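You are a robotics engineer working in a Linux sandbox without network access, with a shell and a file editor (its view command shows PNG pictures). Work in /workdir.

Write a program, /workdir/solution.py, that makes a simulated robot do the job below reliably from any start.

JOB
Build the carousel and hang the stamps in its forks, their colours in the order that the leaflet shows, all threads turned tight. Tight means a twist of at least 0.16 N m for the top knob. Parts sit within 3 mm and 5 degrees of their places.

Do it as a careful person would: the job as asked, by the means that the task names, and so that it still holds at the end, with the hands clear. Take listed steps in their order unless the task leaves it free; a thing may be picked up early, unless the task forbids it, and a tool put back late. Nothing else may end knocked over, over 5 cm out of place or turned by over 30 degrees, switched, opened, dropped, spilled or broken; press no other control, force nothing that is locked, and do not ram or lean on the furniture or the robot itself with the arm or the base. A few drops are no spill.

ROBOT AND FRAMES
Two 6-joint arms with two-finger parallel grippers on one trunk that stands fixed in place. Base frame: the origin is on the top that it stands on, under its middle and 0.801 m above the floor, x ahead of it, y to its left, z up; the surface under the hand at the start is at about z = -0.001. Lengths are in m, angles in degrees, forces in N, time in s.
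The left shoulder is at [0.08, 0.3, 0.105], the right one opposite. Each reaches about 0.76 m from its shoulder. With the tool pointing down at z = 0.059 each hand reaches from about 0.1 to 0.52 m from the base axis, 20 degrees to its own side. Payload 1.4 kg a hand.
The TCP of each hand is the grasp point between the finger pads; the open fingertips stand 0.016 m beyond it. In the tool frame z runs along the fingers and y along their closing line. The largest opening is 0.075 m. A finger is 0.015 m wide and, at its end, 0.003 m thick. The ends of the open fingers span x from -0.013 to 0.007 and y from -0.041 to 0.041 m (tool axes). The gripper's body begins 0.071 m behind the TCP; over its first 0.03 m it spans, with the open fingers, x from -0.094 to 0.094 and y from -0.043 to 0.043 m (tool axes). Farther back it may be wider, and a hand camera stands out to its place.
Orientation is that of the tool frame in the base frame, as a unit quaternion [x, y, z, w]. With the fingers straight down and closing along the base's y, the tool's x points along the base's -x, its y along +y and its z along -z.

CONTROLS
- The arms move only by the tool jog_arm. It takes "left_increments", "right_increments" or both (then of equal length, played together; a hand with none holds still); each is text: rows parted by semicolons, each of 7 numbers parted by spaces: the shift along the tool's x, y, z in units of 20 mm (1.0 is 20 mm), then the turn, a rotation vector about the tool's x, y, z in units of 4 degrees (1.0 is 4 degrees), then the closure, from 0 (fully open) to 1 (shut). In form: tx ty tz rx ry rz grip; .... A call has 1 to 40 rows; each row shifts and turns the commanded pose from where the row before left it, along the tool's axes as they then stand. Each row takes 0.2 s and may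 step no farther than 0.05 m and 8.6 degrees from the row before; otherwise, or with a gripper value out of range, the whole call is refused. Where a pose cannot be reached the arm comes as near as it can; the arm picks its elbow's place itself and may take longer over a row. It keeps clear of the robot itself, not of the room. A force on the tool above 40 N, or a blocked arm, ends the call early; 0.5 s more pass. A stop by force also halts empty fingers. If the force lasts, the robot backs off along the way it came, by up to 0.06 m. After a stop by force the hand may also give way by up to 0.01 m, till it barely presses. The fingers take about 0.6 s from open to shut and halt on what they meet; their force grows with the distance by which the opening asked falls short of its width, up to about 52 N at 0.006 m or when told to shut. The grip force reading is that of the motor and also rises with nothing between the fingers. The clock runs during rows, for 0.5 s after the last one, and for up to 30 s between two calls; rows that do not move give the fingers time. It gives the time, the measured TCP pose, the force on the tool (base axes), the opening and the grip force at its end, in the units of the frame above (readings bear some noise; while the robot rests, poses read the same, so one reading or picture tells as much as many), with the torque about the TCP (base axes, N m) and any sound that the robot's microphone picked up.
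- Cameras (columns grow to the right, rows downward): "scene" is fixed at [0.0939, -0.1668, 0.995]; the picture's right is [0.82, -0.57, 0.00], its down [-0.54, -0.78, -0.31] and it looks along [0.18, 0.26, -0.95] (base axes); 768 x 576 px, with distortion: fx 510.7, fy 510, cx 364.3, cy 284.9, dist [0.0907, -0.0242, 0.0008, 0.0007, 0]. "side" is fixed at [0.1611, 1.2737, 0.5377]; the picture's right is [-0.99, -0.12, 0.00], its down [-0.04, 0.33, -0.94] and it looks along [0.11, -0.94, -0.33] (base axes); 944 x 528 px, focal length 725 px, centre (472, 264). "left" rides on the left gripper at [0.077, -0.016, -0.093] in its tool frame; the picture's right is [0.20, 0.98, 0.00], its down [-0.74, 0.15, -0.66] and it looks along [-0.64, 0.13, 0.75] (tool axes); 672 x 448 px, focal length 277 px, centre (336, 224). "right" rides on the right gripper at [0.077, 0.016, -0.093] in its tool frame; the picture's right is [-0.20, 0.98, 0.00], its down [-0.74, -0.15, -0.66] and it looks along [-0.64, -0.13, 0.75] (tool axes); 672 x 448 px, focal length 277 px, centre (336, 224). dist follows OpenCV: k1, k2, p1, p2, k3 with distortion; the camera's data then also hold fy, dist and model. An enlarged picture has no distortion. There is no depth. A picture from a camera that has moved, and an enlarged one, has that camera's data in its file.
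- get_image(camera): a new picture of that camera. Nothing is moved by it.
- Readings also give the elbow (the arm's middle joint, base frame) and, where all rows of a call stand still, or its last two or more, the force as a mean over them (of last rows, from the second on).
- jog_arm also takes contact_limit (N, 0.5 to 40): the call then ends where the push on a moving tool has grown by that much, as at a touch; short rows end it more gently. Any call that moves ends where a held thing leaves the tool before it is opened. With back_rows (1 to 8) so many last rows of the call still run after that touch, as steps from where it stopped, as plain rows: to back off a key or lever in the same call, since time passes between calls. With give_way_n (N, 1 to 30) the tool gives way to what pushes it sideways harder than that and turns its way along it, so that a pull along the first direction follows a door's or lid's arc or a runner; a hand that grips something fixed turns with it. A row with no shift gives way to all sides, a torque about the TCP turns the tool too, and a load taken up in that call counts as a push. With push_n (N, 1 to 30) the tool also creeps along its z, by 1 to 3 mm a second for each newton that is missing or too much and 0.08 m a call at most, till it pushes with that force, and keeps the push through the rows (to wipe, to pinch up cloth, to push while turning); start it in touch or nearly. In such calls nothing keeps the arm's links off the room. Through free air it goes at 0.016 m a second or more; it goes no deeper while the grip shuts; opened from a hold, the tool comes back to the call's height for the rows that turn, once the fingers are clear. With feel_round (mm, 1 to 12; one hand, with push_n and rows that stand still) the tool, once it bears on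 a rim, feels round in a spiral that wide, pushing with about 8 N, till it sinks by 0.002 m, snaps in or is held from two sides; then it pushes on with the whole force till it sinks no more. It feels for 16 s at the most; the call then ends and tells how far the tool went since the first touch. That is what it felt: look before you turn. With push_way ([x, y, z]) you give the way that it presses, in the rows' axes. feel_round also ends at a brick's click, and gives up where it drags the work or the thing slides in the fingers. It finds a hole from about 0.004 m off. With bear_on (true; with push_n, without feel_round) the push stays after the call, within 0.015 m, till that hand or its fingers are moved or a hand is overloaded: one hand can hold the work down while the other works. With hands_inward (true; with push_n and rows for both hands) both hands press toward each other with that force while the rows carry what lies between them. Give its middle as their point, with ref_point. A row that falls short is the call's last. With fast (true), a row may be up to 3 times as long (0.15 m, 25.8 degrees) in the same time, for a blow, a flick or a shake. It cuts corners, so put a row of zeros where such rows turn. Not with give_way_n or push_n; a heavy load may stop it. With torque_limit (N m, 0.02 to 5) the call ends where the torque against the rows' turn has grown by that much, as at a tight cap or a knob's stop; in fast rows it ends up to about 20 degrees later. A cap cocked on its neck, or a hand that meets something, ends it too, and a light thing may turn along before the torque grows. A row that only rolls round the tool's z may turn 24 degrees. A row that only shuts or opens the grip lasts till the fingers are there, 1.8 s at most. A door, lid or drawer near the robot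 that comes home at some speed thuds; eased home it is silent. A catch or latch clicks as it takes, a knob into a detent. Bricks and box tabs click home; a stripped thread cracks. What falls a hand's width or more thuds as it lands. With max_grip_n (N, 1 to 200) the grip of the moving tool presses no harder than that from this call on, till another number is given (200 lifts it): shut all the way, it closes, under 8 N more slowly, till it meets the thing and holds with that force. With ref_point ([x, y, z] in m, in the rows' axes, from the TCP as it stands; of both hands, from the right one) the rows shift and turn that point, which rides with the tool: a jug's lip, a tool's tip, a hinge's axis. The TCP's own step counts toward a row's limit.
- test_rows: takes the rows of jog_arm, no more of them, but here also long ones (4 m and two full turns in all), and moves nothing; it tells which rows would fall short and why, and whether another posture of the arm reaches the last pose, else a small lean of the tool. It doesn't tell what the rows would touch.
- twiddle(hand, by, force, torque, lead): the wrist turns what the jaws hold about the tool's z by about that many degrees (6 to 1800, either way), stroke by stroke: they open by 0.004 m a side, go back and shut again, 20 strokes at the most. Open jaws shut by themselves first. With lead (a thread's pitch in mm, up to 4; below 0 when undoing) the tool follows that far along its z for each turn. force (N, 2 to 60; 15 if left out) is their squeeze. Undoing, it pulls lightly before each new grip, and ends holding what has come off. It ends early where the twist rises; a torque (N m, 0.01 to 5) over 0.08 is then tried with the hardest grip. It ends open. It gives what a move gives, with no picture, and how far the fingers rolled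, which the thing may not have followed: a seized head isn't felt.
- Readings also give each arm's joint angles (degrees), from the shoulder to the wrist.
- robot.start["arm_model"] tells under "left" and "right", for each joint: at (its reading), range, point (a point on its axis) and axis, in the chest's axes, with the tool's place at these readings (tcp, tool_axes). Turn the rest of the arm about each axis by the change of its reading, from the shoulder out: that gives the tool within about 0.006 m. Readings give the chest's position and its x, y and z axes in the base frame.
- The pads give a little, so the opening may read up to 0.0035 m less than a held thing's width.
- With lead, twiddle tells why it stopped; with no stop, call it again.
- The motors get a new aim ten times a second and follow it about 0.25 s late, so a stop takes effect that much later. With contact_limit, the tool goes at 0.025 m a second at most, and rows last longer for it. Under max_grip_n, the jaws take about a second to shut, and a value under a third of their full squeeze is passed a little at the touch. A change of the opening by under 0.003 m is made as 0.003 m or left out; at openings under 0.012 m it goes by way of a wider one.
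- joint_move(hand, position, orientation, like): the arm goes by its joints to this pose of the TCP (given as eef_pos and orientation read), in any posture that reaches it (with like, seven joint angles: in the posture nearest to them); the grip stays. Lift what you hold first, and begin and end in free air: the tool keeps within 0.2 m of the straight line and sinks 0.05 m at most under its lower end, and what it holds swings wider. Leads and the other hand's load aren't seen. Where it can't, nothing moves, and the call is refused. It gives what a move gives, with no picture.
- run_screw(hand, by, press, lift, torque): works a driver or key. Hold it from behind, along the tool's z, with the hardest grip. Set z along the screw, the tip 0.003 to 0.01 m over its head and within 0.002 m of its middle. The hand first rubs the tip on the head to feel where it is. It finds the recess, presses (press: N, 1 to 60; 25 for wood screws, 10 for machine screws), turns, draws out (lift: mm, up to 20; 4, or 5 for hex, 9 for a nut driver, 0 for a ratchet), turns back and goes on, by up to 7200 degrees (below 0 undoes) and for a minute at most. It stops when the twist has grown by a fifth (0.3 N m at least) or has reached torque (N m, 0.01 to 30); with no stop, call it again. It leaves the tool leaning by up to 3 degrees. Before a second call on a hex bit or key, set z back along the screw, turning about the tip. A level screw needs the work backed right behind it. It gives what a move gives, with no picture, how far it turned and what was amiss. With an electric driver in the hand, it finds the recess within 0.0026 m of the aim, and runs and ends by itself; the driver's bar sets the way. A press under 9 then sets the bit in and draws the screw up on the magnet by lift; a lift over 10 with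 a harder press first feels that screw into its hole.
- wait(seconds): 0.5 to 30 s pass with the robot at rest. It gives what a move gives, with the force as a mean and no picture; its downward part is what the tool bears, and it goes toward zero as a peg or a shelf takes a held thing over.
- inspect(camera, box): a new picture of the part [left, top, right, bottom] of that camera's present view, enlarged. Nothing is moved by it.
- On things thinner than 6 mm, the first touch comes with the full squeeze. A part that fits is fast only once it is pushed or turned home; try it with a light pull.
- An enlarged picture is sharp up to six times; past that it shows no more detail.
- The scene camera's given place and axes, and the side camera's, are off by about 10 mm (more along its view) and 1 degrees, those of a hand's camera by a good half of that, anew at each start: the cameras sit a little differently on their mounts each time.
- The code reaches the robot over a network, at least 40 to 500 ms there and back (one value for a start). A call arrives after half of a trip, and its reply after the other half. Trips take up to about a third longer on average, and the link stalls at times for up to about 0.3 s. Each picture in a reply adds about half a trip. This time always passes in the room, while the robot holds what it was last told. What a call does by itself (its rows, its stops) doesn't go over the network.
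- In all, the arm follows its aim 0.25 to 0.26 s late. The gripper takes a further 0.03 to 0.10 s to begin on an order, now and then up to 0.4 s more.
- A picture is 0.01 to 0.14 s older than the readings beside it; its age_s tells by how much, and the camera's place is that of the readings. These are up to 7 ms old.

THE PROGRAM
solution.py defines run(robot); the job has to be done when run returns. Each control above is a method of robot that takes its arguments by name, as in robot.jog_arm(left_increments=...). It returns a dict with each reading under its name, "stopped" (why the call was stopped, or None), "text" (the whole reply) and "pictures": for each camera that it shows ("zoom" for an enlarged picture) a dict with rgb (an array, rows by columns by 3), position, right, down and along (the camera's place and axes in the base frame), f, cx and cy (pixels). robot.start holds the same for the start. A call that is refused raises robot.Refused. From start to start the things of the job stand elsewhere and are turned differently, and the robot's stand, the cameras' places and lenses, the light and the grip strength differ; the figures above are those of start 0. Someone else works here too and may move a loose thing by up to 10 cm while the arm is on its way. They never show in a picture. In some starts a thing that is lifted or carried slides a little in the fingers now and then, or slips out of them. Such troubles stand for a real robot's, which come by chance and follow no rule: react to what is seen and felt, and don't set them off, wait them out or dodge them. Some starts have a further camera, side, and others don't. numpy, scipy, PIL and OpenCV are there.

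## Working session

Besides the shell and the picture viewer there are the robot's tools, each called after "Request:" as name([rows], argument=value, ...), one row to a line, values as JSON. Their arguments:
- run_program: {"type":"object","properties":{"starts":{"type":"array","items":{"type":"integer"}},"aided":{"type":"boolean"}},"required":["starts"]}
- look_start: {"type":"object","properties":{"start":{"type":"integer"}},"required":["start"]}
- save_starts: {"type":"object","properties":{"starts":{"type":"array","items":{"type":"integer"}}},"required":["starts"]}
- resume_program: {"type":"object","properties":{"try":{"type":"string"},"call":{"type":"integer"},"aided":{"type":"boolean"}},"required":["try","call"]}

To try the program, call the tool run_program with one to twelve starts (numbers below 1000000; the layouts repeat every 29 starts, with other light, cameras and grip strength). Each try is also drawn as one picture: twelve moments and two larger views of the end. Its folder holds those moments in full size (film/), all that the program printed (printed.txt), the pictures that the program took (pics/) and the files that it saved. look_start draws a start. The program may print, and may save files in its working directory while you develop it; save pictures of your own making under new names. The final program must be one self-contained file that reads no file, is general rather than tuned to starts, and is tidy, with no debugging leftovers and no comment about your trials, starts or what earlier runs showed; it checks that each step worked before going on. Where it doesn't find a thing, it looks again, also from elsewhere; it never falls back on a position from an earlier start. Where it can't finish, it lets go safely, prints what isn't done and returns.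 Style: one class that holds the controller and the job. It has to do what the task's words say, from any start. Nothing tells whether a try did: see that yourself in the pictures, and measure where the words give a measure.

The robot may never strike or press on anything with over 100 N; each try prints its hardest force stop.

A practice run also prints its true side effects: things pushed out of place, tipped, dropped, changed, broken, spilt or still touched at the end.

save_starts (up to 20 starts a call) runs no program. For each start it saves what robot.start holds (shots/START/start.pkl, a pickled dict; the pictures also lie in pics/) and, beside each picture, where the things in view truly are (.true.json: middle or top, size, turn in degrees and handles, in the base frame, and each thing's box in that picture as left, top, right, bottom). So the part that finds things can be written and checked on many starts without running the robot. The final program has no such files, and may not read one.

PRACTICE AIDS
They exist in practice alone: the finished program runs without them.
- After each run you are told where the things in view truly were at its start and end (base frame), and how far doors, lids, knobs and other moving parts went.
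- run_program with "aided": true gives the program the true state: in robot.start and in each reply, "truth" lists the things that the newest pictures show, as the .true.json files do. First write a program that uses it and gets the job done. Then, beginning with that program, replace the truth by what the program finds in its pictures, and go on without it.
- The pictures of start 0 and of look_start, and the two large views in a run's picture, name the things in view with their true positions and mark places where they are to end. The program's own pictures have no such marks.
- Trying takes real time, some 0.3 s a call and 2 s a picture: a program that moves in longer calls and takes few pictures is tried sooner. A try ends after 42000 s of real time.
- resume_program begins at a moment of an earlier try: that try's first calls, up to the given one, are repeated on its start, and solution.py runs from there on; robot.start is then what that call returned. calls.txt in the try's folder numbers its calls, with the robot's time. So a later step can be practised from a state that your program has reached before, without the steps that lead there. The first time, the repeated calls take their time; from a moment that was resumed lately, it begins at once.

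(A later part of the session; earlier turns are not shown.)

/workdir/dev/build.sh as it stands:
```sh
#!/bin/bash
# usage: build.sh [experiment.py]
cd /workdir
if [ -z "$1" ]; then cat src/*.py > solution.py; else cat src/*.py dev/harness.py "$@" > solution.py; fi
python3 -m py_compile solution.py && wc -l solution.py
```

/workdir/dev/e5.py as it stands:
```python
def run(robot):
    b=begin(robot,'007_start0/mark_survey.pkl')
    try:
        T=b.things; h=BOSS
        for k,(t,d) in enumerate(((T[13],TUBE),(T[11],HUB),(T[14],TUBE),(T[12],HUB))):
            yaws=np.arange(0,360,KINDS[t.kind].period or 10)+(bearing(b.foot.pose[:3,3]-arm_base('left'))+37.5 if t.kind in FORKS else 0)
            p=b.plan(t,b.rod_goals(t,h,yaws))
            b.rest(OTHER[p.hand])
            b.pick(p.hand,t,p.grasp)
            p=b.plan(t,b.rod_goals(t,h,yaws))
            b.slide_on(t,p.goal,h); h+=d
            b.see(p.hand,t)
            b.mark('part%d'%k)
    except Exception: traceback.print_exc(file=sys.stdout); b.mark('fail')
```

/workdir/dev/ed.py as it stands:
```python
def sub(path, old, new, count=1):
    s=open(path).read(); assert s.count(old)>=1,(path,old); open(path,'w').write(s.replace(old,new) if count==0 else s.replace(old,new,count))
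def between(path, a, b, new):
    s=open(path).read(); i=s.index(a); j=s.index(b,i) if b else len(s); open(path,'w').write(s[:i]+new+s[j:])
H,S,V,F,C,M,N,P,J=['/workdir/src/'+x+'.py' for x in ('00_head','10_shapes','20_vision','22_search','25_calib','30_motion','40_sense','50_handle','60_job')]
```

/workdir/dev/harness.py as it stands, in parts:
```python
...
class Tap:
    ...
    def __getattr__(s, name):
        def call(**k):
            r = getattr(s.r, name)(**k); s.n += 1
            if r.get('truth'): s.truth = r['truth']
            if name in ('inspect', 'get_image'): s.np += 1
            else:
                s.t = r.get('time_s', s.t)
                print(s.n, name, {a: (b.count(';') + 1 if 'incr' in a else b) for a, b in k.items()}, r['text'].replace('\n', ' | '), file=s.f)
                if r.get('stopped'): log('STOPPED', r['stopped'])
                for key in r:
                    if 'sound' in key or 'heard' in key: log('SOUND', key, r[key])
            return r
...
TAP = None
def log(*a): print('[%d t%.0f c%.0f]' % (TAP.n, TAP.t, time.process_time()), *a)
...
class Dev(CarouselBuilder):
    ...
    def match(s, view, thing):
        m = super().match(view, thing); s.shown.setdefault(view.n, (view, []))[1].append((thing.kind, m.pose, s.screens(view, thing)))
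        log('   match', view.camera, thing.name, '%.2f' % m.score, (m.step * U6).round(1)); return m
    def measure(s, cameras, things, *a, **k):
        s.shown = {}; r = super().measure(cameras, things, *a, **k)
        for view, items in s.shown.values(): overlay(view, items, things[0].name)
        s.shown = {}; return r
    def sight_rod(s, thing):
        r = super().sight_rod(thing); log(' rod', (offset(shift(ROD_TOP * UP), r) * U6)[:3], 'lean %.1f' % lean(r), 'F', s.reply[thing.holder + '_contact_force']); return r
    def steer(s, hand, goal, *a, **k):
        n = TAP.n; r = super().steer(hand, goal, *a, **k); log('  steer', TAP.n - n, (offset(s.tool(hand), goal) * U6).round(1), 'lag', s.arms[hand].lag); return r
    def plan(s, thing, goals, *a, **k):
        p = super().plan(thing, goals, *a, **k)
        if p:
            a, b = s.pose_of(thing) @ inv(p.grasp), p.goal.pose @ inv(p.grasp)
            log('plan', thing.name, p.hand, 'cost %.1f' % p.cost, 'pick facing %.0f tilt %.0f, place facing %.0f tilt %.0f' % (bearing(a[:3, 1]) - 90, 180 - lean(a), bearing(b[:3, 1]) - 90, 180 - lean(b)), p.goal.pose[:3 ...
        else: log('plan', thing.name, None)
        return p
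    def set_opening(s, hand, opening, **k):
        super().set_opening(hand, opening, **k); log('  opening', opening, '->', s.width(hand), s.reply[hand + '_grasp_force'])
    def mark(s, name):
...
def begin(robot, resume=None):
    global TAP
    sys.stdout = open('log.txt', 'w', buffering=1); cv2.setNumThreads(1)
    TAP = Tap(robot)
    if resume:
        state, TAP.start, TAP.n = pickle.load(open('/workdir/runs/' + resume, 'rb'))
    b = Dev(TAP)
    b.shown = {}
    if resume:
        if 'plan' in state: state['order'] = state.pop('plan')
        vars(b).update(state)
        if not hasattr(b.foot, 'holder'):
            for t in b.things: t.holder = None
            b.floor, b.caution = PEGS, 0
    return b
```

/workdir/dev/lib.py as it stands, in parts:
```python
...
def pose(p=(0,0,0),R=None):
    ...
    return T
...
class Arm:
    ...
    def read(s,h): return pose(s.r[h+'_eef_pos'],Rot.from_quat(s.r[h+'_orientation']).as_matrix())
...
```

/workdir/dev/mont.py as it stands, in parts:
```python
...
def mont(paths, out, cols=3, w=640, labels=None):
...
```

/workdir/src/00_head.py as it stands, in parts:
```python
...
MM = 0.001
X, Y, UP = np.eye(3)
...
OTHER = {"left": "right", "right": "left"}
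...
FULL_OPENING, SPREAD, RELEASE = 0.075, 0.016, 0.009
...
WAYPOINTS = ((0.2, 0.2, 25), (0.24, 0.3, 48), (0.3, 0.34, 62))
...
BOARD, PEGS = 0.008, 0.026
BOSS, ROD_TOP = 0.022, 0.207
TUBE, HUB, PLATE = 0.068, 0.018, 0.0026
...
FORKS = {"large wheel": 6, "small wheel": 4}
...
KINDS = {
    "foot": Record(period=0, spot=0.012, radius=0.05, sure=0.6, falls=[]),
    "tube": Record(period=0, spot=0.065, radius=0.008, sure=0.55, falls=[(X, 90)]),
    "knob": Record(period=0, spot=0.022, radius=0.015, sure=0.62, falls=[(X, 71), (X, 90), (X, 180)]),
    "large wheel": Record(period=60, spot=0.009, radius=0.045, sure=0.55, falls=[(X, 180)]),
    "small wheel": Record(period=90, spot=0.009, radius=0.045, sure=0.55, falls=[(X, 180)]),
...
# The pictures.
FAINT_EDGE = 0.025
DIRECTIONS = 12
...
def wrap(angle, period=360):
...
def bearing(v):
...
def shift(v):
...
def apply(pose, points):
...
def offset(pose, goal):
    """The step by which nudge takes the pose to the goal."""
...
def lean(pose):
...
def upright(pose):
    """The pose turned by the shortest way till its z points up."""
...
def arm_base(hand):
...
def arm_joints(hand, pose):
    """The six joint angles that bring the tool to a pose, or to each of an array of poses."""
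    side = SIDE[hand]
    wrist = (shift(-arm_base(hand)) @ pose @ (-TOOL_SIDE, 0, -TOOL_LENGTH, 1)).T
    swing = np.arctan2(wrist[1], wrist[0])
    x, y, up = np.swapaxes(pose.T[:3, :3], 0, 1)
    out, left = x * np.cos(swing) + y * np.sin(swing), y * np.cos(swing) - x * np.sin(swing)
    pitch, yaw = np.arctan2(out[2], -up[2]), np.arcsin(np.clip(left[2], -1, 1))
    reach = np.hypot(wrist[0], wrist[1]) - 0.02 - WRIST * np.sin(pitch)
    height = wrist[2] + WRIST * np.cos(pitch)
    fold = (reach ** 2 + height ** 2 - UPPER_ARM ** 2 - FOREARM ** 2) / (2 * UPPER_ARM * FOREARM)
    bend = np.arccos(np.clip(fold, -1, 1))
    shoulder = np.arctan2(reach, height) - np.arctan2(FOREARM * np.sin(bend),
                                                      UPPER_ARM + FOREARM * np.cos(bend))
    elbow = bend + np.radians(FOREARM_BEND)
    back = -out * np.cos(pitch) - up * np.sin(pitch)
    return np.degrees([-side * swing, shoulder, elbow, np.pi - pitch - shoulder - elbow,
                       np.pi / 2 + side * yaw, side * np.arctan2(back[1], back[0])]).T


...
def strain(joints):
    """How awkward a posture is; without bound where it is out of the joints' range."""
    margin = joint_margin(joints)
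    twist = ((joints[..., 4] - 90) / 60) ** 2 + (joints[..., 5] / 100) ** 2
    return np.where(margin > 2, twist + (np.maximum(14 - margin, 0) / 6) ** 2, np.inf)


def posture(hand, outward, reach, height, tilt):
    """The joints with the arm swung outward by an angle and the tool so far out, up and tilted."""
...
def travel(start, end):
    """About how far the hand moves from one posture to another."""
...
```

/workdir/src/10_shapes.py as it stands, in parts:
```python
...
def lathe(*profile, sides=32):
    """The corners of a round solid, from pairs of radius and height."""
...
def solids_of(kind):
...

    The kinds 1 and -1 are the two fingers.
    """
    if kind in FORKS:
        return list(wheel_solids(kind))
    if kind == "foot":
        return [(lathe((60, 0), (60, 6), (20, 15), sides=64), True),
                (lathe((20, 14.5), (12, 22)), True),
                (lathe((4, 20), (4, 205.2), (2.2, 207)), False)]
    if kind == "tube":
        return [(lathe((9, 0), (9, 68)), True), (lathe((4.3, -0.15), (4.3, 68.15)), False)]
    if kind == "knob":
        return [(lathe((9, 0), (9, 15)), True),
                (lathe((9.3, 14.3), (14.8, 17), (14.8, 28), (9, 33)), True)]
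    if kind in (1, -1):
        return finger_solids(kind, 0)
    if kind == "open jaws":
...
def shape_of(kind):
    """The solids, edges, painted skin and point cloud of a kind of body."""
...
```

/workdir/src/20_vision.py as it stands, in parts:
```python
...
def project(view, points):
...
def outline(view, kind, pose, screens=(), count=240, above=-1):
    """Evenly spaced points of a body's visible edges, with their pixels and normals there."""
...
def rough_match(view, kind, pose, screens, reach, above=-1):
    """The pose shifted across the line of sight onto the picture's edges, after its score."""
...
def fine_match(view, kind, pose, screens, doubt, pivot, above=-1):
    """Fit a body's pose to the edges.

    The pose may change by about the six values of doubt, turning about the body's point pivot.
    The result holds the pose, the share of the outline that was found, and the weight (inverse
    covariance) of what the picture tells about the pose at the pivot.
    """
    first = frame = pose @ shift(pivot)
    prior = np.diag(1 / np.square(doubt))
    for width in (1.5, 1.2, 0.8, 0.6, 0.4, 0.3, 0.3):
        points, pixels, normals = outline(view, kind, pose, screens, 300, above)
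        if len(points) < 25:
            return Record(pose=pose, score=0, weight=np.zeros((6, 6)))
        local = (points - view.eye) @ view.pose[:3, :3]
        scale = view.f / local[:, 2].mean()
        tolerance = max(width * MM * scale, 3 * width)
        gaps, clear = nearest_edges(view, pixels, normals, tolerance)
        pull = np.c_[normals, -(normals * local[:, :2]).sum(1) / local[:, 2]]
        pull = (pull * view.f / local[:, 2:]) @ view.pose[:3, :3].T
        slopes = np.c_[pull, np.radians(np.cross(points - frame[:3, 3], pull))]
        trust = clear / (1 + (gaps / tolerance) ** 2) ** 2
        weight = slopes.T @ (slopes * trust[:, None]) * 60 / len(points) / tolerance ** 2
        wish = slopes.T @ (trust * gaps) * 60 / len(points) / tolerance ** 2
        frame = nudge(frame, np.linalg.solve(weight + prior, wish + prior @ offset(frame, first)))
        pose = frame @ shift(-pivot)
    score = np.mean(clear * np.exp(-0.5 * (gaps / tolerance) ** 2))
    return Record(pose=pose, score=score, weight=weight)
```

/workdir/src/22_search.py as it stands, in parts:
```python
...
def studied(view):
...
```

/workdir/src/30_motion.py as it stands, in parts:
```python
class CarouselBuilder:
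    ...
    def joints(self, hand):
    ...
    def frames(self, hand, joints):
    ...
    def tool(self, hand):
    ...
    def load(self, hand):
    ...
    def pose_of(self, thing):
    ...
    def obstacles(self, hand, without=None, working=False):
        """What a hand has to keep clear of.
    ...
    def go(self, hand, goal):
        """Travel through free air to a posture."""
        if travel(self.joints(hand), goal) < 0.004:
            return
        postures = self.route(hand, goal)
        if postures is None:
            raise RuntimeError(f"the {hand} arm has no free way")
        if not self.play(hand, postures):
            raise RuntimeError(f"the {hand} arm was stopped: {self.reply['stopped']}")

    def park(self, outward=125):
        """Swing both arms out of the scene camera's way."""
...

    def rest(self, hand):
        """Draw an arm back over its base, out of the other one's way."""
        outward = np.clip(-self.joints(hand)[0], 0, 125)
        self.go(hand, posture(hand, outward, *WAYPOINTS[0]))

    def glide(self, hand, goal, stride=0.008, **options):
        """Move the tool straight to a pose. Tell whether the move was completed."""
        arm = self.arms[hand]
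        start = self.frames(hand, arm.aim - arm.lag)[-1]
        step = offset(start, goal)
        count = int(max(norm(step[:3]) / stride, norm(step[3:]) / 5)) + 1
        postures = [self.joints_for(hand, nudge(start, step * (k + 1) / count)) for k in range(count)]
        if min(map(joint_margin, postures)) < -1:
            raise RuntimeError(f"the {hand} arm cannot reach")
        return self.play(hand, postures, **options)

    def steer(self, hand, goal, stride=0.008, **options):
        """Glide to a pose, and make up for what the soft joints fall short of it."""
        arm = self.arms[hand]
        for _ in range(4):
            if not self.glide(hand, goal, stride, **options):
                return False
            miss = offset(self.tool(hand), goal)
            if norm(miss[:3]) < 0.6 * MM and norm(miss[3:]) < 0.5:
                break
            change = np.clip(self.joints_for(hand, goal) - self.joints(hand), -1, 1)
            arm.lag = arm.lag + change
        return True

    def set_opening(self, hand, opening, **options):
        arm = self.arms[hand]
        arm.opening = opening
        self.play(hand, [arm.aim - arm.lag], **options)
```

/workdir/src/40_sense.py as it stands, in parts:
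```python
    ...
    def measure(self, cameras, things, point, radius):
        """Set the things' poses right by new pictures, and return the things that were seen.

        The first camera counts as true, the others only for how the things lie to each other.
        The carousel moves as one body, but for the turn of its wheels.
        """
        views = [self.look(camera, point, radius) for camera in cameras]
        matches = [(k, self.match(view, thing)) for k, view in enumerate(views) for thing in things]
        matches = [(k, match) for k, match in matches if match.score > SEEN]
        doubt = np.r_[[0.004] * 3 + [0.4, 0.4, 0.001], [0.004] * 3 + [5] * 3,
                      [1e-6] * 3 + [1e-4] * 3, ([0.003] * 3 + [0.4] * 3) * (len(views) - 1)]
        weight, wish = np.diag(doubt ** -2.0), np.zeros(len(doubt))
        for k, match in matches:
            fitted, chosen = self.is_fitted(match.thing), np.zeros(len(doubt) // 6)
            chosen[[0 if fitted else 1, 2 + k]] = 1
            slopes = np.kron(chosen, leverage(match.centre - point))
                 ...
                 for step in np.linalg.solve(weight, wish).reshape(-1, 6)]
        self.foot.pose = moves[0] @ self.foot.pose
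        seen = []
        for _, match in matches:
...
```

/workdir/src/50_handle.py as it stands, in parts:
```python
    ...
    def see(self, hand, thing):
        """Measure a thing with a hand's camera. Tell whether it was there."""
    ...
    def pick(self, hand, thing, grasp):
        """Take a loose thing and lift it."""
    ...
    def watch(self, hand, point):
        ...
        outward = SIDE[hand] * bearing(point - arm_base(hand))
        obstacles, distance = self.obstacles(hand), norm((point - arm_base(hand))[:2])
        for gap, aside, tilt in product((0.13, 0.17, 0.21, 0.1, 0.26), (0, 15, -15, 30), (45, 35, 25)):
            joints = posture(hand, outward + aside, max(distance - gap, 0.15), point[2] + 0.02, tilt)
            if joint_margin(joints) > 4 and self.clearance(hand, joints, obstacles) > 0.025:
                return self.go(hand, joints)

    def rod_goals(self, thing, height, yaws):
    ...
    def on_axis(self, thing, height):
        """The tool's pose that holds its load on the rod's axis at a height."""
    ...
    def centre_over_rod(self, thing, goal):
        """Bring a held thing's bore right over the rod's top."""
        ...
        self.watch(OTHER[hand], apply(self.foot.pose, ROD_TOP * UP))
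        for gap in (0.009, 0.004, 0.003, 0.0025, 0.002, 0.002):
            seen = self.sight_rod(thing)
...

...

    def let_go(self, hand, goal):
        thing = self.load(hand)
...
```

```bash
cd /workdir && cat > /tmp/a.py <<'EOF'
exec(open('/workdir/dev/off.py').read())
def lv(run,n):
    d=pickle.load(open(f'/workdir/runs/{run}/views/{n:04d}.pkl','rb')); d['rgb']=cv2.imdecode(d['rgb'],1); return studied(Record(**d))
ims=[]
for n in (129,130,133,134,180,237):
    v=lv('008_start0',n); p=shift(v.aim*(1,1,0))
    m=fine_match(v,'foot',rough_match(v,'foot',p,(),0.011)[1],(),[.004]*3+[1,1,1],0.2*UP)
    print(n,m.score,apply(m.pose,0.207*UP)*1000,v.eye*1000)
    c=project(v,apply(m.pose,0.2*UP)); s=v.f/v.distance*0.014
    k=400/(2*s); A=np.array([[k,0,200-k*(c[0]-.5)],[0,k,200-k*(c[1]-.5)]])
    im=cv2.warpAffine(v.rgb[...,::-1],A,(400,400),flags=cv2.INTER_CUBIC)
    for u in outline(v,'foot',m.pose,(),900)[1]: cv2.circle(im,tuple(int(x) for x in (u-c)*k+200),2,(0,255,0),-1)
    ims.append(im[::-1,::-1].copy())
mont(ims,'/tmp/m.png',3,400)
EOF
python3 /tmp/a.py; cat >> dev/off.py <<'EOF'
def lv(run,n):
    d=pickle.load(open(f'/workdir/runs/{run}/views/{n:04d}.pkl','rb')); d['rgb']=cv2.imdecode(d['rgb'],1); return studied(Record(**d))
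U6=np.array([1000,1000,1000,1,1,1])
EOF
awk '{n=$1; if(n>=156&&n<=180){match($0,/right_contact_force: \[[^]]*\]/); printf "%s %s; ", n, substr($0,RSTART+21,RLENGTH-21)}}' runs/009_start0/replies.txt
```

```text
129 0.6504030768371827 [374.75  99.43 205.72] [257.94 149.38 267.41]
130 0.6977782251913318 [374.32 100.34 206.36] [197.13 -86.7  244.41]
133 0.7361102380202712 [377.33  97.48 204.14] [256.63 149.64 255.76]
134 0.6590976863324839 [374.46 100.42 206.37] [197.13 -86.7  244.41]
180 0.7629677594152795 [371.11 100.14 207.36] [286.96  -0.32 265.89]
237 0.6801474586725113 [376.15  98.68 204.96] [255.43 145.45 263.85]
156 [2.2, 0.3, 2.7]; 157 [2.1, 0.7, 2.3]; 158 [2.2, 2.1, 2.9]; 159 [1.8, 1.0, 2.2]; 160 [1.8, 2.5, 2.0]; 161 [2.8, 1.9, 3.8]; 162 [2.7, 1.4, 1.8]; 163 [2.8, 1.3, 2.3]; 164 [2.6, 0.6, 1.1]; 165 [3.0, 0.5, 2.7]; 166 [4.5, 0.3, 2.4]; 167 [1.3, -0.1, 3.4]; 168 [-1.8, -1.7, -3.0]; 169 [-0.4, -1.8, -2.4]; 170 [-3.3, -0.1, -2.3]; 171 [-1.4, -1.6, -2.4]; 172 [-1.9, -0.8, -2.2]; 173 [-4.0, -0.2, -3.4]; 174 [-3.2, -1.7, -3.2]; 175 [-1.2, -0.1, -1.6]; 176 [-2.3, -1.5, -2.5]; 177 [-2.9, -0.5, -3.7]; 178 [-2.3, -1.9, -2.8]; 179 [-4.2, -1.7, -3.9]; 180 [-0.1, 0.5, 1.2]; 
```

View /tmp/m.png

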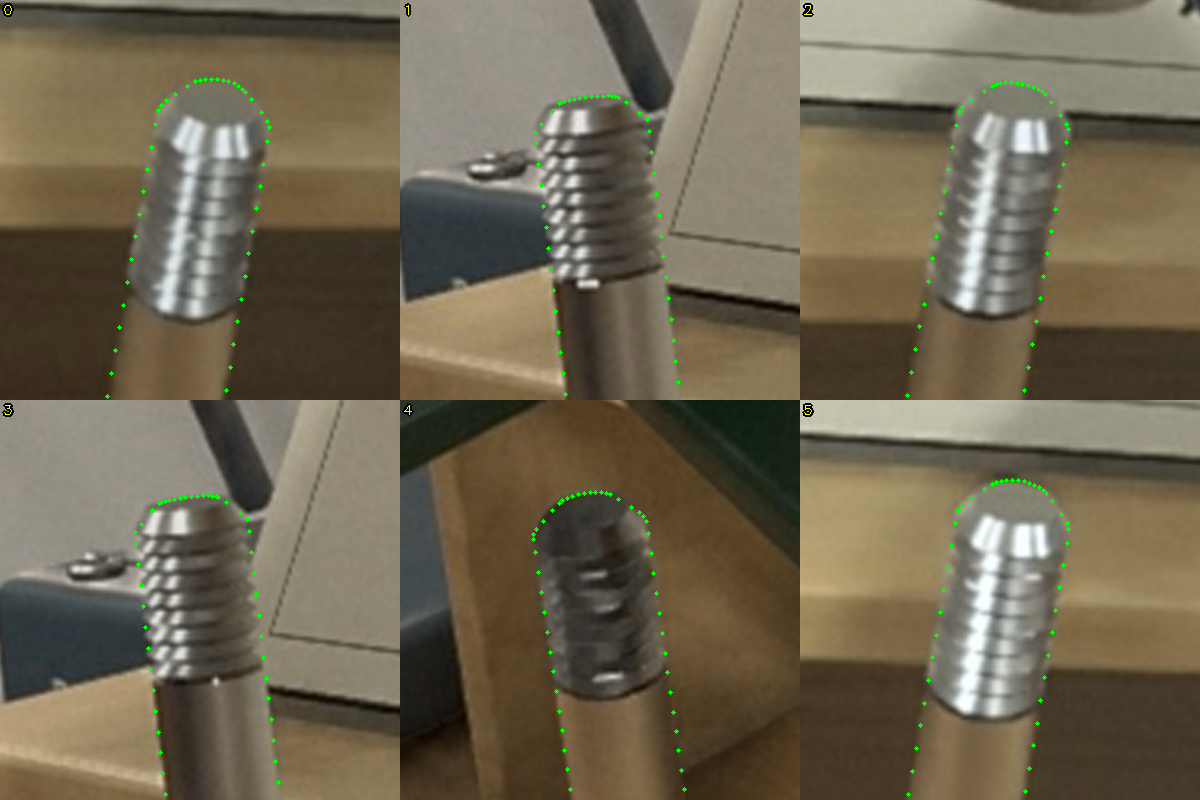

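```bash
cd /workdir && python3 - <<'EOF'
exec(open('dev/ed.py').read())
sub(S,'(lathe((4, 20), (4, 205.2), (2.2, 207)), False)]','''(lathe((4, 20), (4, 194.3)), False),
                (lathe((3.75, 194), (3.75, 205.6), (2.5, 207)), False)]''')
sub(V,'''    return Record(pose=pose, score=score, weight=weight)
''','''    girth = np.sqrt(np.mean(((pixels - pixels.mean(0)) * normals).sum(1) ** 2)) / scale
    deeper = np.r_[(points.mean(0) - view.eye) * EDGE_DOUBT / max(girth, MM), 0, 0, 0]
    weight = weight - np.outer(weight @ deeper, weight @ deeper) / (1 + deeper @ weight @ deeper)
    return Record(pose=pose, score=score, weight=weight)
''')
sub(H,'FAINT_EDGE = 0.025','FAINT_EDGE, EDGE_DOUBT = 0.025, 0.00015')
sub(H,'''    return np.degrees([-side * swing, shoulder, elbow, np.pi - pitch - shoulder - elbow,
                       np.pi / 2 + side * yaw, side * np.arctan2(back[1], back[0])]).T''','''    return wrap(np.degrees([-side * swing, shoulder, elbow, np.pi - pitch - shoulder - elbow,
                            np.pi / 2 + side * yaw, side * np.arctan2(back[1], back[0])])).T''')
sub(H,'''    twist = ((joints[..., 4] - 90) / 60) ** 2 + (joints[..., 5] / 100) ** 2
    return np.where(margin > 2, twist + (np.maximum(14 - margin, 0) / 6) ** 2, np.inf)''','''    terms = [np.maximum(joints[..., 1] - 15, 0) / 25, (joints[..., 4] - 90) / 60, joints[..., 5] / 100,
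             np.maximum(14 - margin, 0) / 6]
    return np.where(margin > 2, np.square(terms).sum(0), np.inf)''')
sub(N,'self.foot.pose = moves[0] @ self.foot.pose','self.foot.pose = shift(apply(moves[0], point) - point) @ self.foot.pose')
sub(N,'[0.004] * 3 + [0.4, 0.4, 0.001]','[0.004, 0.004, 0.002, 0.3, 0.3, 0.001]')
between(M,'    def rest(','    def glide','''    def rest(self, hand):
        """Draw an arm back and aside, out of the other one's way."""
        self.go(hand, posture(hand, 70, *WAYPOINTS[0]))

''')
between(M,'    def steer(','    def set_opening','''    def steer(self, hand, goal, stride=0.008, **options):
        """Glide to a pose till the soft joints come to rest there. Tell whether they did."""
        for _ in range(4):
            if not self.glide(hand, goal, stride, **options):
                return False
            self.note_lag(hand, 0.45)
            miss = offset(self.tool(hand), goal)
            if norm(miss / (MM, MM, 1.6 * MM, 1, 1, 1)) < 1:
                break
        return norm(miss[:3]) < 3 * MM

    def note_lag(self, hand, share):
        """Learn by how much the joints rest off their aim in this posture."""
        arm = self.arms[hand]
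        arm.lag = arm.lag + share * np.clip(arm.aim - self.joints(hand) - arm.lag, -2, 2)

''')
sub(M,'''            raise RuntimeError(f"the {hand} arm was stopped: {self.reply['stopped']}")
''','''            raise RuntimeError(f"the {hand} arm was stopped: {self.reply['stopped']}")
        self.note_lag(hand, 0.7)
''')
sub(M,'if travel(self.joints(hand), goal) < 0.004:','if travel(self.arms[hand].aim - self.arms[hand].lag, goal) < 0.004:')
sub(P,'''        obstacles, distance = self.obstacles(hand), norm((point - arm_base(hand))[:2])
''','''        obstacles, distance = self.obstacles(hand), norm((point - arm_base(hand))[:2])
        self.arms[hand].opening = FULL_OPENING
''')
sub(P,'product((0.13, 0.17, 0.21, 0.1, 0.26), (0, 15, -15, 30), (45, 35, 25))','product((0.15, 0.19, 0.23, 0.11), (0, 15, -15, 30), (48, 40, 32))')
sub(P,'point[2] + 0.02, tilt)','point[2] + 0.035, tilt)')
sub(P,'> 0.025:','> 0.035:')
between(P,'        for gap in (0.009','    def let_go','''        for number in range(7):
            seen = self.sight_rod(thing)
            if number and norm(seen[:2, 3]) < (0.6 + 0.1 * number) * MM and lean(seen) < 1.2:
                return
            self.steer(hand, self.on_axis(thing, ROD_TOP + 0.005), 0.003)
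        raise RuntimeError(f"the {thing.name} does not come to rest over the rod")

    def slide_on(self, thing, goal, height):
        """Put a held tube or wheel over the rod and let it down to its place."""
        hand = thing.holder
        self.centre_over_rod(thing, goal)
        self.glide(hand, self.on_axis(thing, ROD_TOP - 0.008), 0.002, contact_limit=16)
        seen = self.sight_rod(thing)
        if seen[2, 3] > ROD_TOP - 0.004 or norm(seen[:2, 3]) > 0.002:
            self.glide(hand, shift(0.025 * UP) @ self.tool(hand), 0.004)
            raise RuntimeError(f"the {thing.name} did not go over the rod")
        low = apply(inv(self.foot.pose), goal.pose[:3, 3])[2]
        for _ in range(5):
            if self.glide(hand, self.on_axis(thing, low), 0.005, contact_limit=20):
                break
        self.let_go(hand, goal)
        thing.holder, thing.pose = self.foot, upright(inv(self.foot.pose) @ thing.pose)
        thing.pose[:3, 3] = height * UP

''')
sub('dev/harness.py',"        log('   match', view.camera, thing.name, '%.2f' % m.score, (m.step * U6).round(1)); return m","        print(TAP.n, view.camera, thing.name, '%.2f' % m.score, (m.step * U6).round(1), file=open('match.txt', 'a')); s.sc.append(round(float(m.score), 2)); return m")
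sub('dev/harness.py',"s.shown = {}; r = super()","s.shown = {}; s.sc = []; r = super()")
sub('dev/harness.py',"'F', s.reply[thing.holder + '_contact_force'])","'F', s.reply[thing.holder + '_contact_force'], s.sc)")
sub('dev/harness.py',", 'lag', s.arms[hand].lag); return r","); return r")
sub('dev/harness.py',"b.floor, b.caution = PEGS, 0","b.floor, b.caution = PEGS, 0; b.foot.pose = shift(apply(b.foot.pose, 0.05 * UP) - 0.05 * UP)")
sub('dev/harness.py',"    def plan(s,","""    def see(s, hand, thing):
        a = s.pose_of(thing) @ shift(shape_of(thing.kind).middle); r = super().see(hand, thing); log(' see', thing.name, s.sc, (offset(a, s.pose_of(thing) @ shift(shape_of(thing.kind).middle)) * U6).round(1)); return r
    def plan(s,""")
sub('dev/harness.py',"log('STOPPED', r['stopped'])","log('STOPPED', r['stopped'][:110])")
open('dev/e5.py','w').write('''def run(robot):
    b=begin(robot,'007_start0/mark_survey.pkl')
    try:
        b.go('right',posture('right',-48,0.49,0.31,48))
        for lim in (6,9,12):
            log('free air',lim,b.glide('right',shift(-0.03*UP)@b.tool('right'),0.005,contact_limit=lim))
            b.glide('right',b.frames('right',posture('right',-48,0.49,0.31,48))[-1])
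        T=b.things; h=BOSS
        for k,(t,d) in enumerate(((T[13],TUBE),(T[11],HUB),(T[14],TUBE),(T[12],HUB))):
            yaws=np.arange(0,360,KINDS[t.kind].period or 10)+(bearing(b.foot.pose[:3,3]-arm_base('left'))+37.5 if t.kind in FORKS else 0)
            p=b.plan(t,b.rod_goals(t,h,yaws))
            b.rest(OTHER[p.hand])
            b.pick(p.hand,t,p.grasp)
            p=b.plan(t,b.rod_goals(t,h,yaws))
            b.slide_on(t,p.goal,h); h+=d
            b.see(p.hand,t)
            b.mark('part%d'%k)
        t=T[15]; G=lambda:[g for g in b.rod_goals(t,h,range(0,360,10)) if g.cost<0.2]
        p=b.plan(t,G()); b.rest(OTHER[p.hand]); b.pick(p.hand,t,p.grasp); p=b.plan(t,G())
        b.centre_over_rod(t,p.goal); b.mark('knob')
    except Exception: traceback.print_exc(file=sys.stdout); b.mark('fail')
''')
EOF
cat > dev/L <<'EOF'
#!/bin/bash
cd /workdir; d=$(ls -d runs/* | tail -1); [ -n "$1" ] && d=$(ls -d runs/$1* | tail -1); echo $d; cut -c1-220 $d/log.txt | sed 's/  */ /g; s/\[ /[/g; s/ \]/]/g'
EOF
chmod +x dev/L; dev/build.sh dev/e5.py
```

```text
1606 solution.py
```

Request:
resume_program(try="007_start0", call=114)

```text
start 0: the program ran to its end; ended at 439 s after 185 calls; force stops 0; side effects: stand knob is still touched; picture: runs/010_start0/film.png
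truly, at the start (base frame, m): carousel foot middle [0.381, 0.091, 0.102], turned 78.0 degrees; spacer tube middle [0.21, -0.082, 0.041], turned -9.0 degrees; large wheel middle [0.338, -0.091, 0.016], turned -101.0 degrees; office stamp middle [0.386, 0.31, 0.041], turned -101.0 degrees; office stamp middle [0.455, 0.359, 0.041], turned 15.0 degrees; office stamp middle [0.413, 0.451, 0.041], turned -101.0 degrees; office stamp middle [0.372, 0.477, 0.041], turned 75.0 degrees; office stamp middle [0.338, 0.337, 0.041], turned 78.0 degrees; office stamp middle [0.372, 0.239, 0.041], turned -101.0 degrees; spacer tube middle [0.229, -0.22, 0.041], turned -63.0 degrees; small wheel middle [0.337, -0.251, 0.016], turned -101.0 degrees; office stamp middle [0.404, 0.384, 0.041], turned -59.0 degrees; office stamp middle [0.333, 0.393, 0.041], turned -101.0 degrees; office stamp middle [0.435, 0.223, 0.041], turned -4.0 degrees; office stamp middle [0.443, 0.311, 0.041], turned -128.0 degrees; top knob middle [0.231, 0.126, 0.015], turned 153.0 degrees
truly, at the end (base frame, m): carousel foot middle [0.381, 0.091, 0.102], turned 78.0 degrees; spacer tube middle [0.381, 0.091, 0.055], turned 31.0 degrees; large wheel middle [0.381, 0.091, 0.098], turned -56.0 degrees; office stamp middle [0.386, 0.31, 0.041], turned -101.0 degrees; office stamp middle [0.455, 0.359, 0.041], turned 15.0 degrees; office stamp middle [0.413, 0.451, 0.041], turned -101.0 degrees; office stamp middle [0.372, 0.477, 0.041], turned 75.0 degrees; office stamp middle [0.338, 0.337, 0.041], turned 78.0 degrees; office stamp middle [0.372, 0.239, 0.041], turned -101.0 degrees; spacer tube middle [0.381, 0.091, 0.141], turned -20.0 degrees; small wheel middle [0.381, 0.091, 0.184], turned -87.0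 degrees; office stamp middle [0.404, 0.384, 0.041], turned -59.0 degrees; office stamp middle [0.333, 0.393, 0.041], turned -101.0 degrees; office stamp middle [0.435, 0.223, 0.041], turned -4.0 degrees; office stamp middle [0.443, 0.311, 0.041], turned -128.0 degrees; top knob middle [0.381, 0.09, 0.227], turned 142.0 degrees
```

```bash
/workdir/dev/L
```

```text
runs/010_start0
[116 t169 c1] STOPPED stopped in row 3 (right hand): the force on the tool changed by as much as was asked; the commanded pose now l
[116 t169 c1] free air 6 False
[118 t173 c1] STOPPED stopped in row 6 (right hand): the force on the tool changed by as much as was asked; the commanded pose now l
[118 t173 c1] free air 9 False
[120 t177 c1] free air 12 True
[121 t178 c3] plan tube left cost 4.2 pick facing -70 tilt 57, place facing -30 tilt 57 [372.92 99.94 58.97]
[124 t195 c3] see tube [0.79] [0.6 -3.9 2.8 -0.1 0.3 0.4]
[127 t200 c3] steer 3 [0.1 -0.6 0.6 0.2 0. -0.2]
[128 t200 c3] see tube [0.78] [-0.2 0.1 -0.2 0. -0.1 0.5]
[132 t204 c3] steer 4 [0.1 1. -1.3 -0. 0.4 0.3]
[133 t205 c3] opening 0 -> 0.016 52.1
[135 t208 c3] see tube [0.75] [0.2 -0.1 -0. -1.9 -1.6 -0.]
[135 t208 c3] plan tube left cost 4.9 pick facing -70 tilt 57, place facing -31 tilt 55 [372.92 99.94 64.97]
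[139 t216 c4] rod [1.73 0.54 16.43] lean 2.4 F [-1.0, 0.8, -3.5] [0.86, 0.67, 0.73, 0.69]
[140 t219 c4] steer 1 [-0.7 0.2 0.2 -0.2 -0.4 -0.]
[142 t219 c4] rod [0.36 -0.12 4.82] lean 0.5 F [2.3, -1.9, 3.0] [0.87, 0.72, 0.81, 0.71]
[145 t222 c5] rod [-0.77 0.01 -9.36] lean 0.3 F [2.5, -1.3, 2.1] [0.8, 0.91, 0.76, 0.85]
[147 t230 c5] opening 0.026999999999999996 -> 0.027 0.1
[149 t233 c5] see tube [0.69] [0.7 0.5 -0.1 0. 0. 0.]
[150 t234 c5] MARK part0
[150 t234 c5] plan large wheel left cost 3.9 pick facing -60 tilt 42, place facing -16 tilt 42 [374.77 99.59 120.26]
[153 t243 c6] see large wheel [0.79] [0.4 -3.6 3.7 -0.5 0.1 -0.1]
[156 t248 c6] steer 3 [-0.1 -0.2 0.3 0.2 -0.1 -0.1]
[157 t248 c6] see large wheel [0.79] [0.8 0.5 -0.3 -0.1 0. 0.1]
[161 t253 c6] steer 4 [-0.3 1. 0. 0. -0. 0.1]
[162 t254 c6] opening 0 -> 0.023 52.0
[164 t256 c6] see large wheel [0.76] [0.2 -0.6 0.1 -0.1 -0.1 -0.]
[164 t256 c6] plan large wheel left cost 3.9 pick facing -60 tilt 41, place facing -15 tilt 41 [374.77 99.59 126.26]
[168 t266 c7] rod [-0.91 0.63 16.32] lean 1.3 F [3.1, -1.8, 2.7] [0.79, 0.9, 0.72, 0.7]
[170 t269 c7] steer 2 [-0.5 -0.3 0.4 0.1 -0. -0.]
[172 t269 c7] rod [-0.68 -1.1 4.23] lean 0.1 F [3.4, -3.6, 1.8] [0.77, 0.89, 0.74, 0.67]
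[176 t274 c7] steer 4 [0.3 0.2 1.1 0.1 0. -0.1]
[178 t274 c8] rod [0.41 1.2 4.06] lean 0.0 F [4.0, -3.2, 1.8] [0.77, 0.89, 0.75, 0.7]
[179 t276 c8] steer 1 [-0.6 0.6 -0.3 0.1 0.1 0.2]
[181 t276 c8] rod [0.65 -0.16 5.74] lean 0.2 F [-2.5, 3.3, -6.0] [0.78, 0.86, 0.72, 0.7]
[184 t279 c9] rod [-0.72 0.1 -8.7] lean 0.2 F [3.7, -2.1, 2.5] [0.77, 0.93, 0.74, 0.88]
[186 t285 c9] opening 0.033 -> 0.033 0.0
[188 t288 c9] see large wheel [0.71] [-0. -0.3 0.4 0. 0. -0.]
[189 t289 c9] MARK part1
[189 t289 c9] plan tube left cost 0.7 pick facing -70 tilt 57, place facing -30 tilt 57 [373.07 98.52 108.27]
[192 t298 c9] see tube [0.64] [1.4 -2. 4.8 -0.4 0.2 -0.1]
[195 t302 c9] steer 3 [0.1 0.3 -0.6 0.3 -0.1 0.3]
[196 t302 c9] see tube [0.64] [0.6 -0.1 -0.5 -0.1 0. -0.]
[200 t306 c9] steer 4 [-0.1 1.4 -1.2 0. 0. 0.2]
[201 t308 c9] opening 0 -> 0.0166 52.0
[203 t310 c10] see tube [0.71] [1.2 0.1 -0.2 -0.1 -0.4 -0.]
[203 t310 c10] plan tube left cost 0.7 pick facing -70 tilt 56, place facing -30 tilt 56 [373.07 98.52 108.27]
[207 t319 c10] rod [6.33 -5.85 17.23] lean 0.9 F [2.3, -2.3, 0.8] [0.83, 0.61, 0.79, 0.71]
[211 t324 c10] steer 4 [0.1 -0.2 -0.1 0.1 0.1 0.1]
[213 t324 c10] rod [0.05 1.03 4.86] lean 0.3 F [-3.4, 1.6, -4.2] [0.9, 0.79, 0.8, 0.68]
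[214 t326 c10] steer 1 [0.3 0.3 -0.2 0.2 0.5 0.1]
[216 t326 c11] rod [0.22 -0.37 5.53] lean 0.2 F [-2.4, 1.1, -4.2] [0.86, 0.74, 0.82, 0.67]
[219 t329 c11] rod [-0.71 0.16 -8.95] lean 0.1 F [3.8, -2.1, 3.0] [0.77, 0.88, 0.81, 0.81]
[221 t336 c11] opening 0.026999999999999996 -> 0.0266 0.0
[223 t338 c11] see tube [0.74] [0.6 0.1 0.1 0. 0. 0.]
[224 t340 c11] MARK part2
[224 t340 c11] plan small wheel right cost 1.7 pick facing 30 tilt 42, place facing 44 tilt 42 [374.17 98.69 176.26]
[227 t348 c12] see small wheel [0.74] [1.1 1.5 3. 0. -0.1 0.3]
[230 t352 c12] steer 3 [-0. -0.3 0.5 -0. -0.1 -0.1]
[231 t352 c12] see small wheel [0.75] [1. -0.5 -0.5 0. -0.1 -0.2]
[233 t355 c12] steer 2 [-0.6 0.1 1. 0.3 0.2 -0.1]
[234 t356 c12] opening 0 -> 0.0229 51.9
[236 t359 c12] see small wheel [0.73] [0.7 -0.5 0.2 -0. 0. 0.3]
[236 t359 c12] plan small wheel right cost 1.1 pick facing 30 tilt 42, place facing 44 tilt 42 [374.17 98.69 176.26]
[240 t369 c13] rod [4.68 -9.72 21.68] lean 1.0 F [-3.9, -5.4, -5.2] [0.76, 0.79, 0.76, 0.64, 0.53, 0.69]
[244 t375 c13] steer 4 [-0.3 0.9 0.3 0.3 -0.1 -0.]
[246 t375 c13] rod [1.64 -2.51 4.34] lean 0.4 F [3.8, 1.5, 2.2] [0.76, 0.79, 0.65, 0.63, 0.54, 0.65]
[249 t379 c13] steer 3 [0.7 -0.5 0.4 -0.2 0. -0.1]
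[251 t379 c14] rod [-1.73 1.1 4.32] lean 0.2 F [3.5, 4.0, 2.3] [0.75, 0.72, 0.75, 0.64, 0.47, 0.71]
[254 t383 c14] steer 3 [-0.2 0.7 -0.9 -0.2 -0. 0.3]
[256 t383 c14] rod [-0.53 0.55 6.24] lean 0.2 F [1.1, 1.3, 0.0] [0.76, 0.76, 0.77, 0.63, 0.51, 0.69]
[259 t386 c15] rod [-0.58 -0.37 -10.79] lean 0.2 F [4.8, 6.5, 3.7] [0.76, 0.84, 0.86, 0.67, 0.56, 0.69]
[261 t391 c15] opening 0.033 -> 0.0328 0.0
[263 t394 c15] see small wheel [0.7] [-1.1 2.5 -0.4 0. 0. -0.6]
[264 t395 c15] MARK part3
[264 t395 c15] plan knob left cost 0.4 pick facing -20 tilt 40, place facing -30 tilt 40 [372.3 101.41 196.03]
[267 t403 c16] see knob [0.85] [1.5 -2.3 2.8 0.1 0.3 0.1]
[270 t407 c16] steer 3 [0.4 0.1 0. 0.2 -0.2 -0.1]
[271 t407 c16] see knob [0.81] [-1.5 -0.8 0.3 -0.2 -0. 0.2]
[274 t411 c16] steer 3 [0.1 -0.2 -0.2 0. -0. -0.2]
[275 t412 c16] opening 0 -> 0.0288 52.0
[277 t414 c16] see knob [0.72] [1.7 -0.1 -0.4 0. 1.7 0.]
[277 t414 c16] plan knob left cost 0.1 pick facing -20 tilt 40, place facing -31 tilt 42 [372.3 101.41 196.03]
[281 t424 c16] rod [1.65 -4.3 20.6] lean 2.1 F [-2.7, 0.9, -4.6] [0.8, 0.77, 0.94, 0.9, 0.56, 0.82]
[282 t427 c16] steer 1 [0.3 -0. -0.6 -0.3 0.1 -0.4]
[284 t427 c17] rod [-0.68 0.73 6.] lean 0.1 F [-0.5, -0.4, 1.8] [0.81, 0.64, 0.92, 0.84, 0.6, 0.91]
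[288 t431 c17] steer 4 [-0.8 0.7 0.9 -0. 0.2 -0.1]
[290 t431 c17] rod [1.38 -0.01 3.16] lean 0.2 F [1.9, -1.0, -1.0] [0.81, 0.56, 0.93, 0.85, 0.56, 0.93]
[292 t434 c17] steer 2 [-0.6 0.2 -0.9 0.3 0.1 0.1]
[294 t434 c18] rod [0.55 -0.87 6.64] lean 0.3 F [-1.9, 0.4, -1.9] [0.82, 0.69, 0.91, 0.85, 0.58, 0.91]
[296 t437 c18] steer 2 [0.3 0.2 -0.2 0.1 0. -0.]
[298 t437 c18] rod [-0.22 0.08 4.36] lean 0.0 F [3.1, -3.2, 2.8] [0.84, 0.6, 0.94, 0.83, 0.49, 0.94]
[299 t439 c18] MARK knob
```

```bash
cd /workdir && awk '$1==207||$1==213||($1>=240&&$1<=256)||($1>=281&&$1<=290)' runs/010_start0/match.txt | sed 's/  */ /g'; d=runs/010_start0/ov; python3 dev/mont.py /tmp/m.png 3 560 $d/0206* $d/0207* $d/0245* $d/0246* $d/0289* $d/0290*
```

```text
207 left tube 0.83 [ 0.6 -0.3 0. 0.2 0.2 -2.8]
207 left foot 0.61 [ 1.1 0.9 -0.8 -0.2 -0.1 -0.3]
207 right tube 0.79 [ 2.2 2. 0.8 1.3 -0.5 -0.3]
207 right foot 0.71 [ 0.2 1.1 0.9 0.1 0.1 -0.2]
213 left tube 0.90 [ 0.3 0.2 -0.3 0. -0.3 0.4]
213 left foot 0.79 [ 2.6 -1.5 -1.2 -0.3 -0.1 -0.3]
213 right tube 0.80 [ 0.3 1.2 0.8 0. -0.1 0.5]
213 right foot 0.68 [-1.9 -1.9 1.7 0.1 0.1 -1. ]
240 right small wheel 0.76 [ 0.1 0. -0.4 0.1 0.1 -0. ]
240 right foot 0.79 [-1. 0. 0.6 0.5 0.4 -1. ]
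240 right tube 0.76 [-1.3 0.8 0.3 0.1 -0.3 -0.8]
240 left small wheel 0.64 [ 1.3 1.6 -2.1 -0.5 0.2 0.3]
240 left foot 0.53 [ 2.8 -0.3 -1.4 -0. 0. -0.1]
240 left tube 0.69 [ 1.7 0.5 -1.7 -0.2 -0.1 -0.2]
246 right small wheel 0.76 [-0.1 0. 0.4 0. -0. 0. ]
246 right foot 0.79 [-3. 0.3 1.8 0.1 0.1 -0. ]
246 right tube 0.65 [-1.8 1.9 0.7 0.2 -0. 0.3]
246 left small wheel 0.63 [ 0.5 1.1 -1.6 -0.5 0.1 0.1]
246 left foot 0.54 [ 7. -1.8 -2.5 -0. 0.1 -0.2]
246 left tube 0.65 [ 3. 0.5 -2.3 -0.1 -0.2 -0.2]
251 right small wheel 0.75 [ 0.4 -0.3 -0.3 0.1 -0.1 -0.2]
251 right foot 0.72 [-1.6 -3.1 2.1 0.2 0. -0.4]
251 right tube 0.75 [ 1.4 -0.2 -0.5 0.5 -0.4 -0.1]
251 left small wheel 0.64 [ 1.3 0.6 -2.3 -0.4 0.1 0.3]
251 left foot 0.47 [-2.6 2.4 -1.5 0.5 -0.3 0. ]
251 left tube 0.71 [ 1.6 0.4 -2.3 -0. -0.2 -0.1]
256 right small wheel 0.76 [-0.1 0.6 -0.1 0. -0. 0. ]
256 right foot 0.76 [-1. -1.8 0.6 -0. -0. 0.8]
256 right tube 0.77 [ 0.4 -0.2 -0.5 0.4 -0.2 -0.3]
256 left small wheel 0.63 [ 0.7 2. -2. -0.2 -0.1 0.5]
256 left foot 0.51 [ 2.3 0.1 -2.5 0.5 -0.2 -0.1]
256 left tube 0.69 [ 1.2 1.1 -2.6 -0.1 -0.1 0.1]
281 left knob 0.80 [ 1.1 -0.2 0.4 -0.3 -1.8 0.4]
281 left foot 0.77 [ 2.1 -1. -2.9 0.1 0. 0.5]
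281 left tube 0.94 [-4.6 1.2 0.1 -0.4 0.2 -0.6]
281 right knob 0.90 [ 0.6 1.3 1.5 -0.1 -2.4 1.7]
281 right foot 0.56 [ 7. 5.6 -3.4 0.2 0.1 -0.6]
281 right tube 0.82 [ 0.3 -1.7 -0. 0.2 0.2 -0.4]
284 left knob 0.81 [ 2.7 -1.4 -1. -0.1 0.4 0.5]
284 left foot 0.64 [ 1.9 -1.4 -1.1 -0.4 0.2 -0.1]
284 left tube 0.92 [-4.8 1. 2. -0.6 0.2 0.5]
284 right knob 0.84 [ 2.4 0.2 0.6 0.7 -0.8 -0.1]
284 right foot 0.60 [ 1.4 -1.8 0. -0.3 -0.4 0.2]
284 right tube 0.91 [ 2.7 -0.2 -1.2 0.2 0.2 -1.3]
290 left knob 0.81 [ 3. -1.1 -0.5 0. 0. 0.6]
290 left foot 0.56 [-0.2 -0.8 1.8 0.3 -0. -0.1]
290 left tube 0.93 [-4.8 0.8 2.6 -0.2 0.1 0.4]
290 right knob 0.85 [ 2.6 0.4 0.4 0.8 -0.8 0.5]
290 right foot 0.56 [ 4.8 2.8 -0.3 -0.2 -0.3 0.1]
290 right tube 0.93 [ 1.3 -0.6 0.5 -0.2 -0.2 0.2]
```

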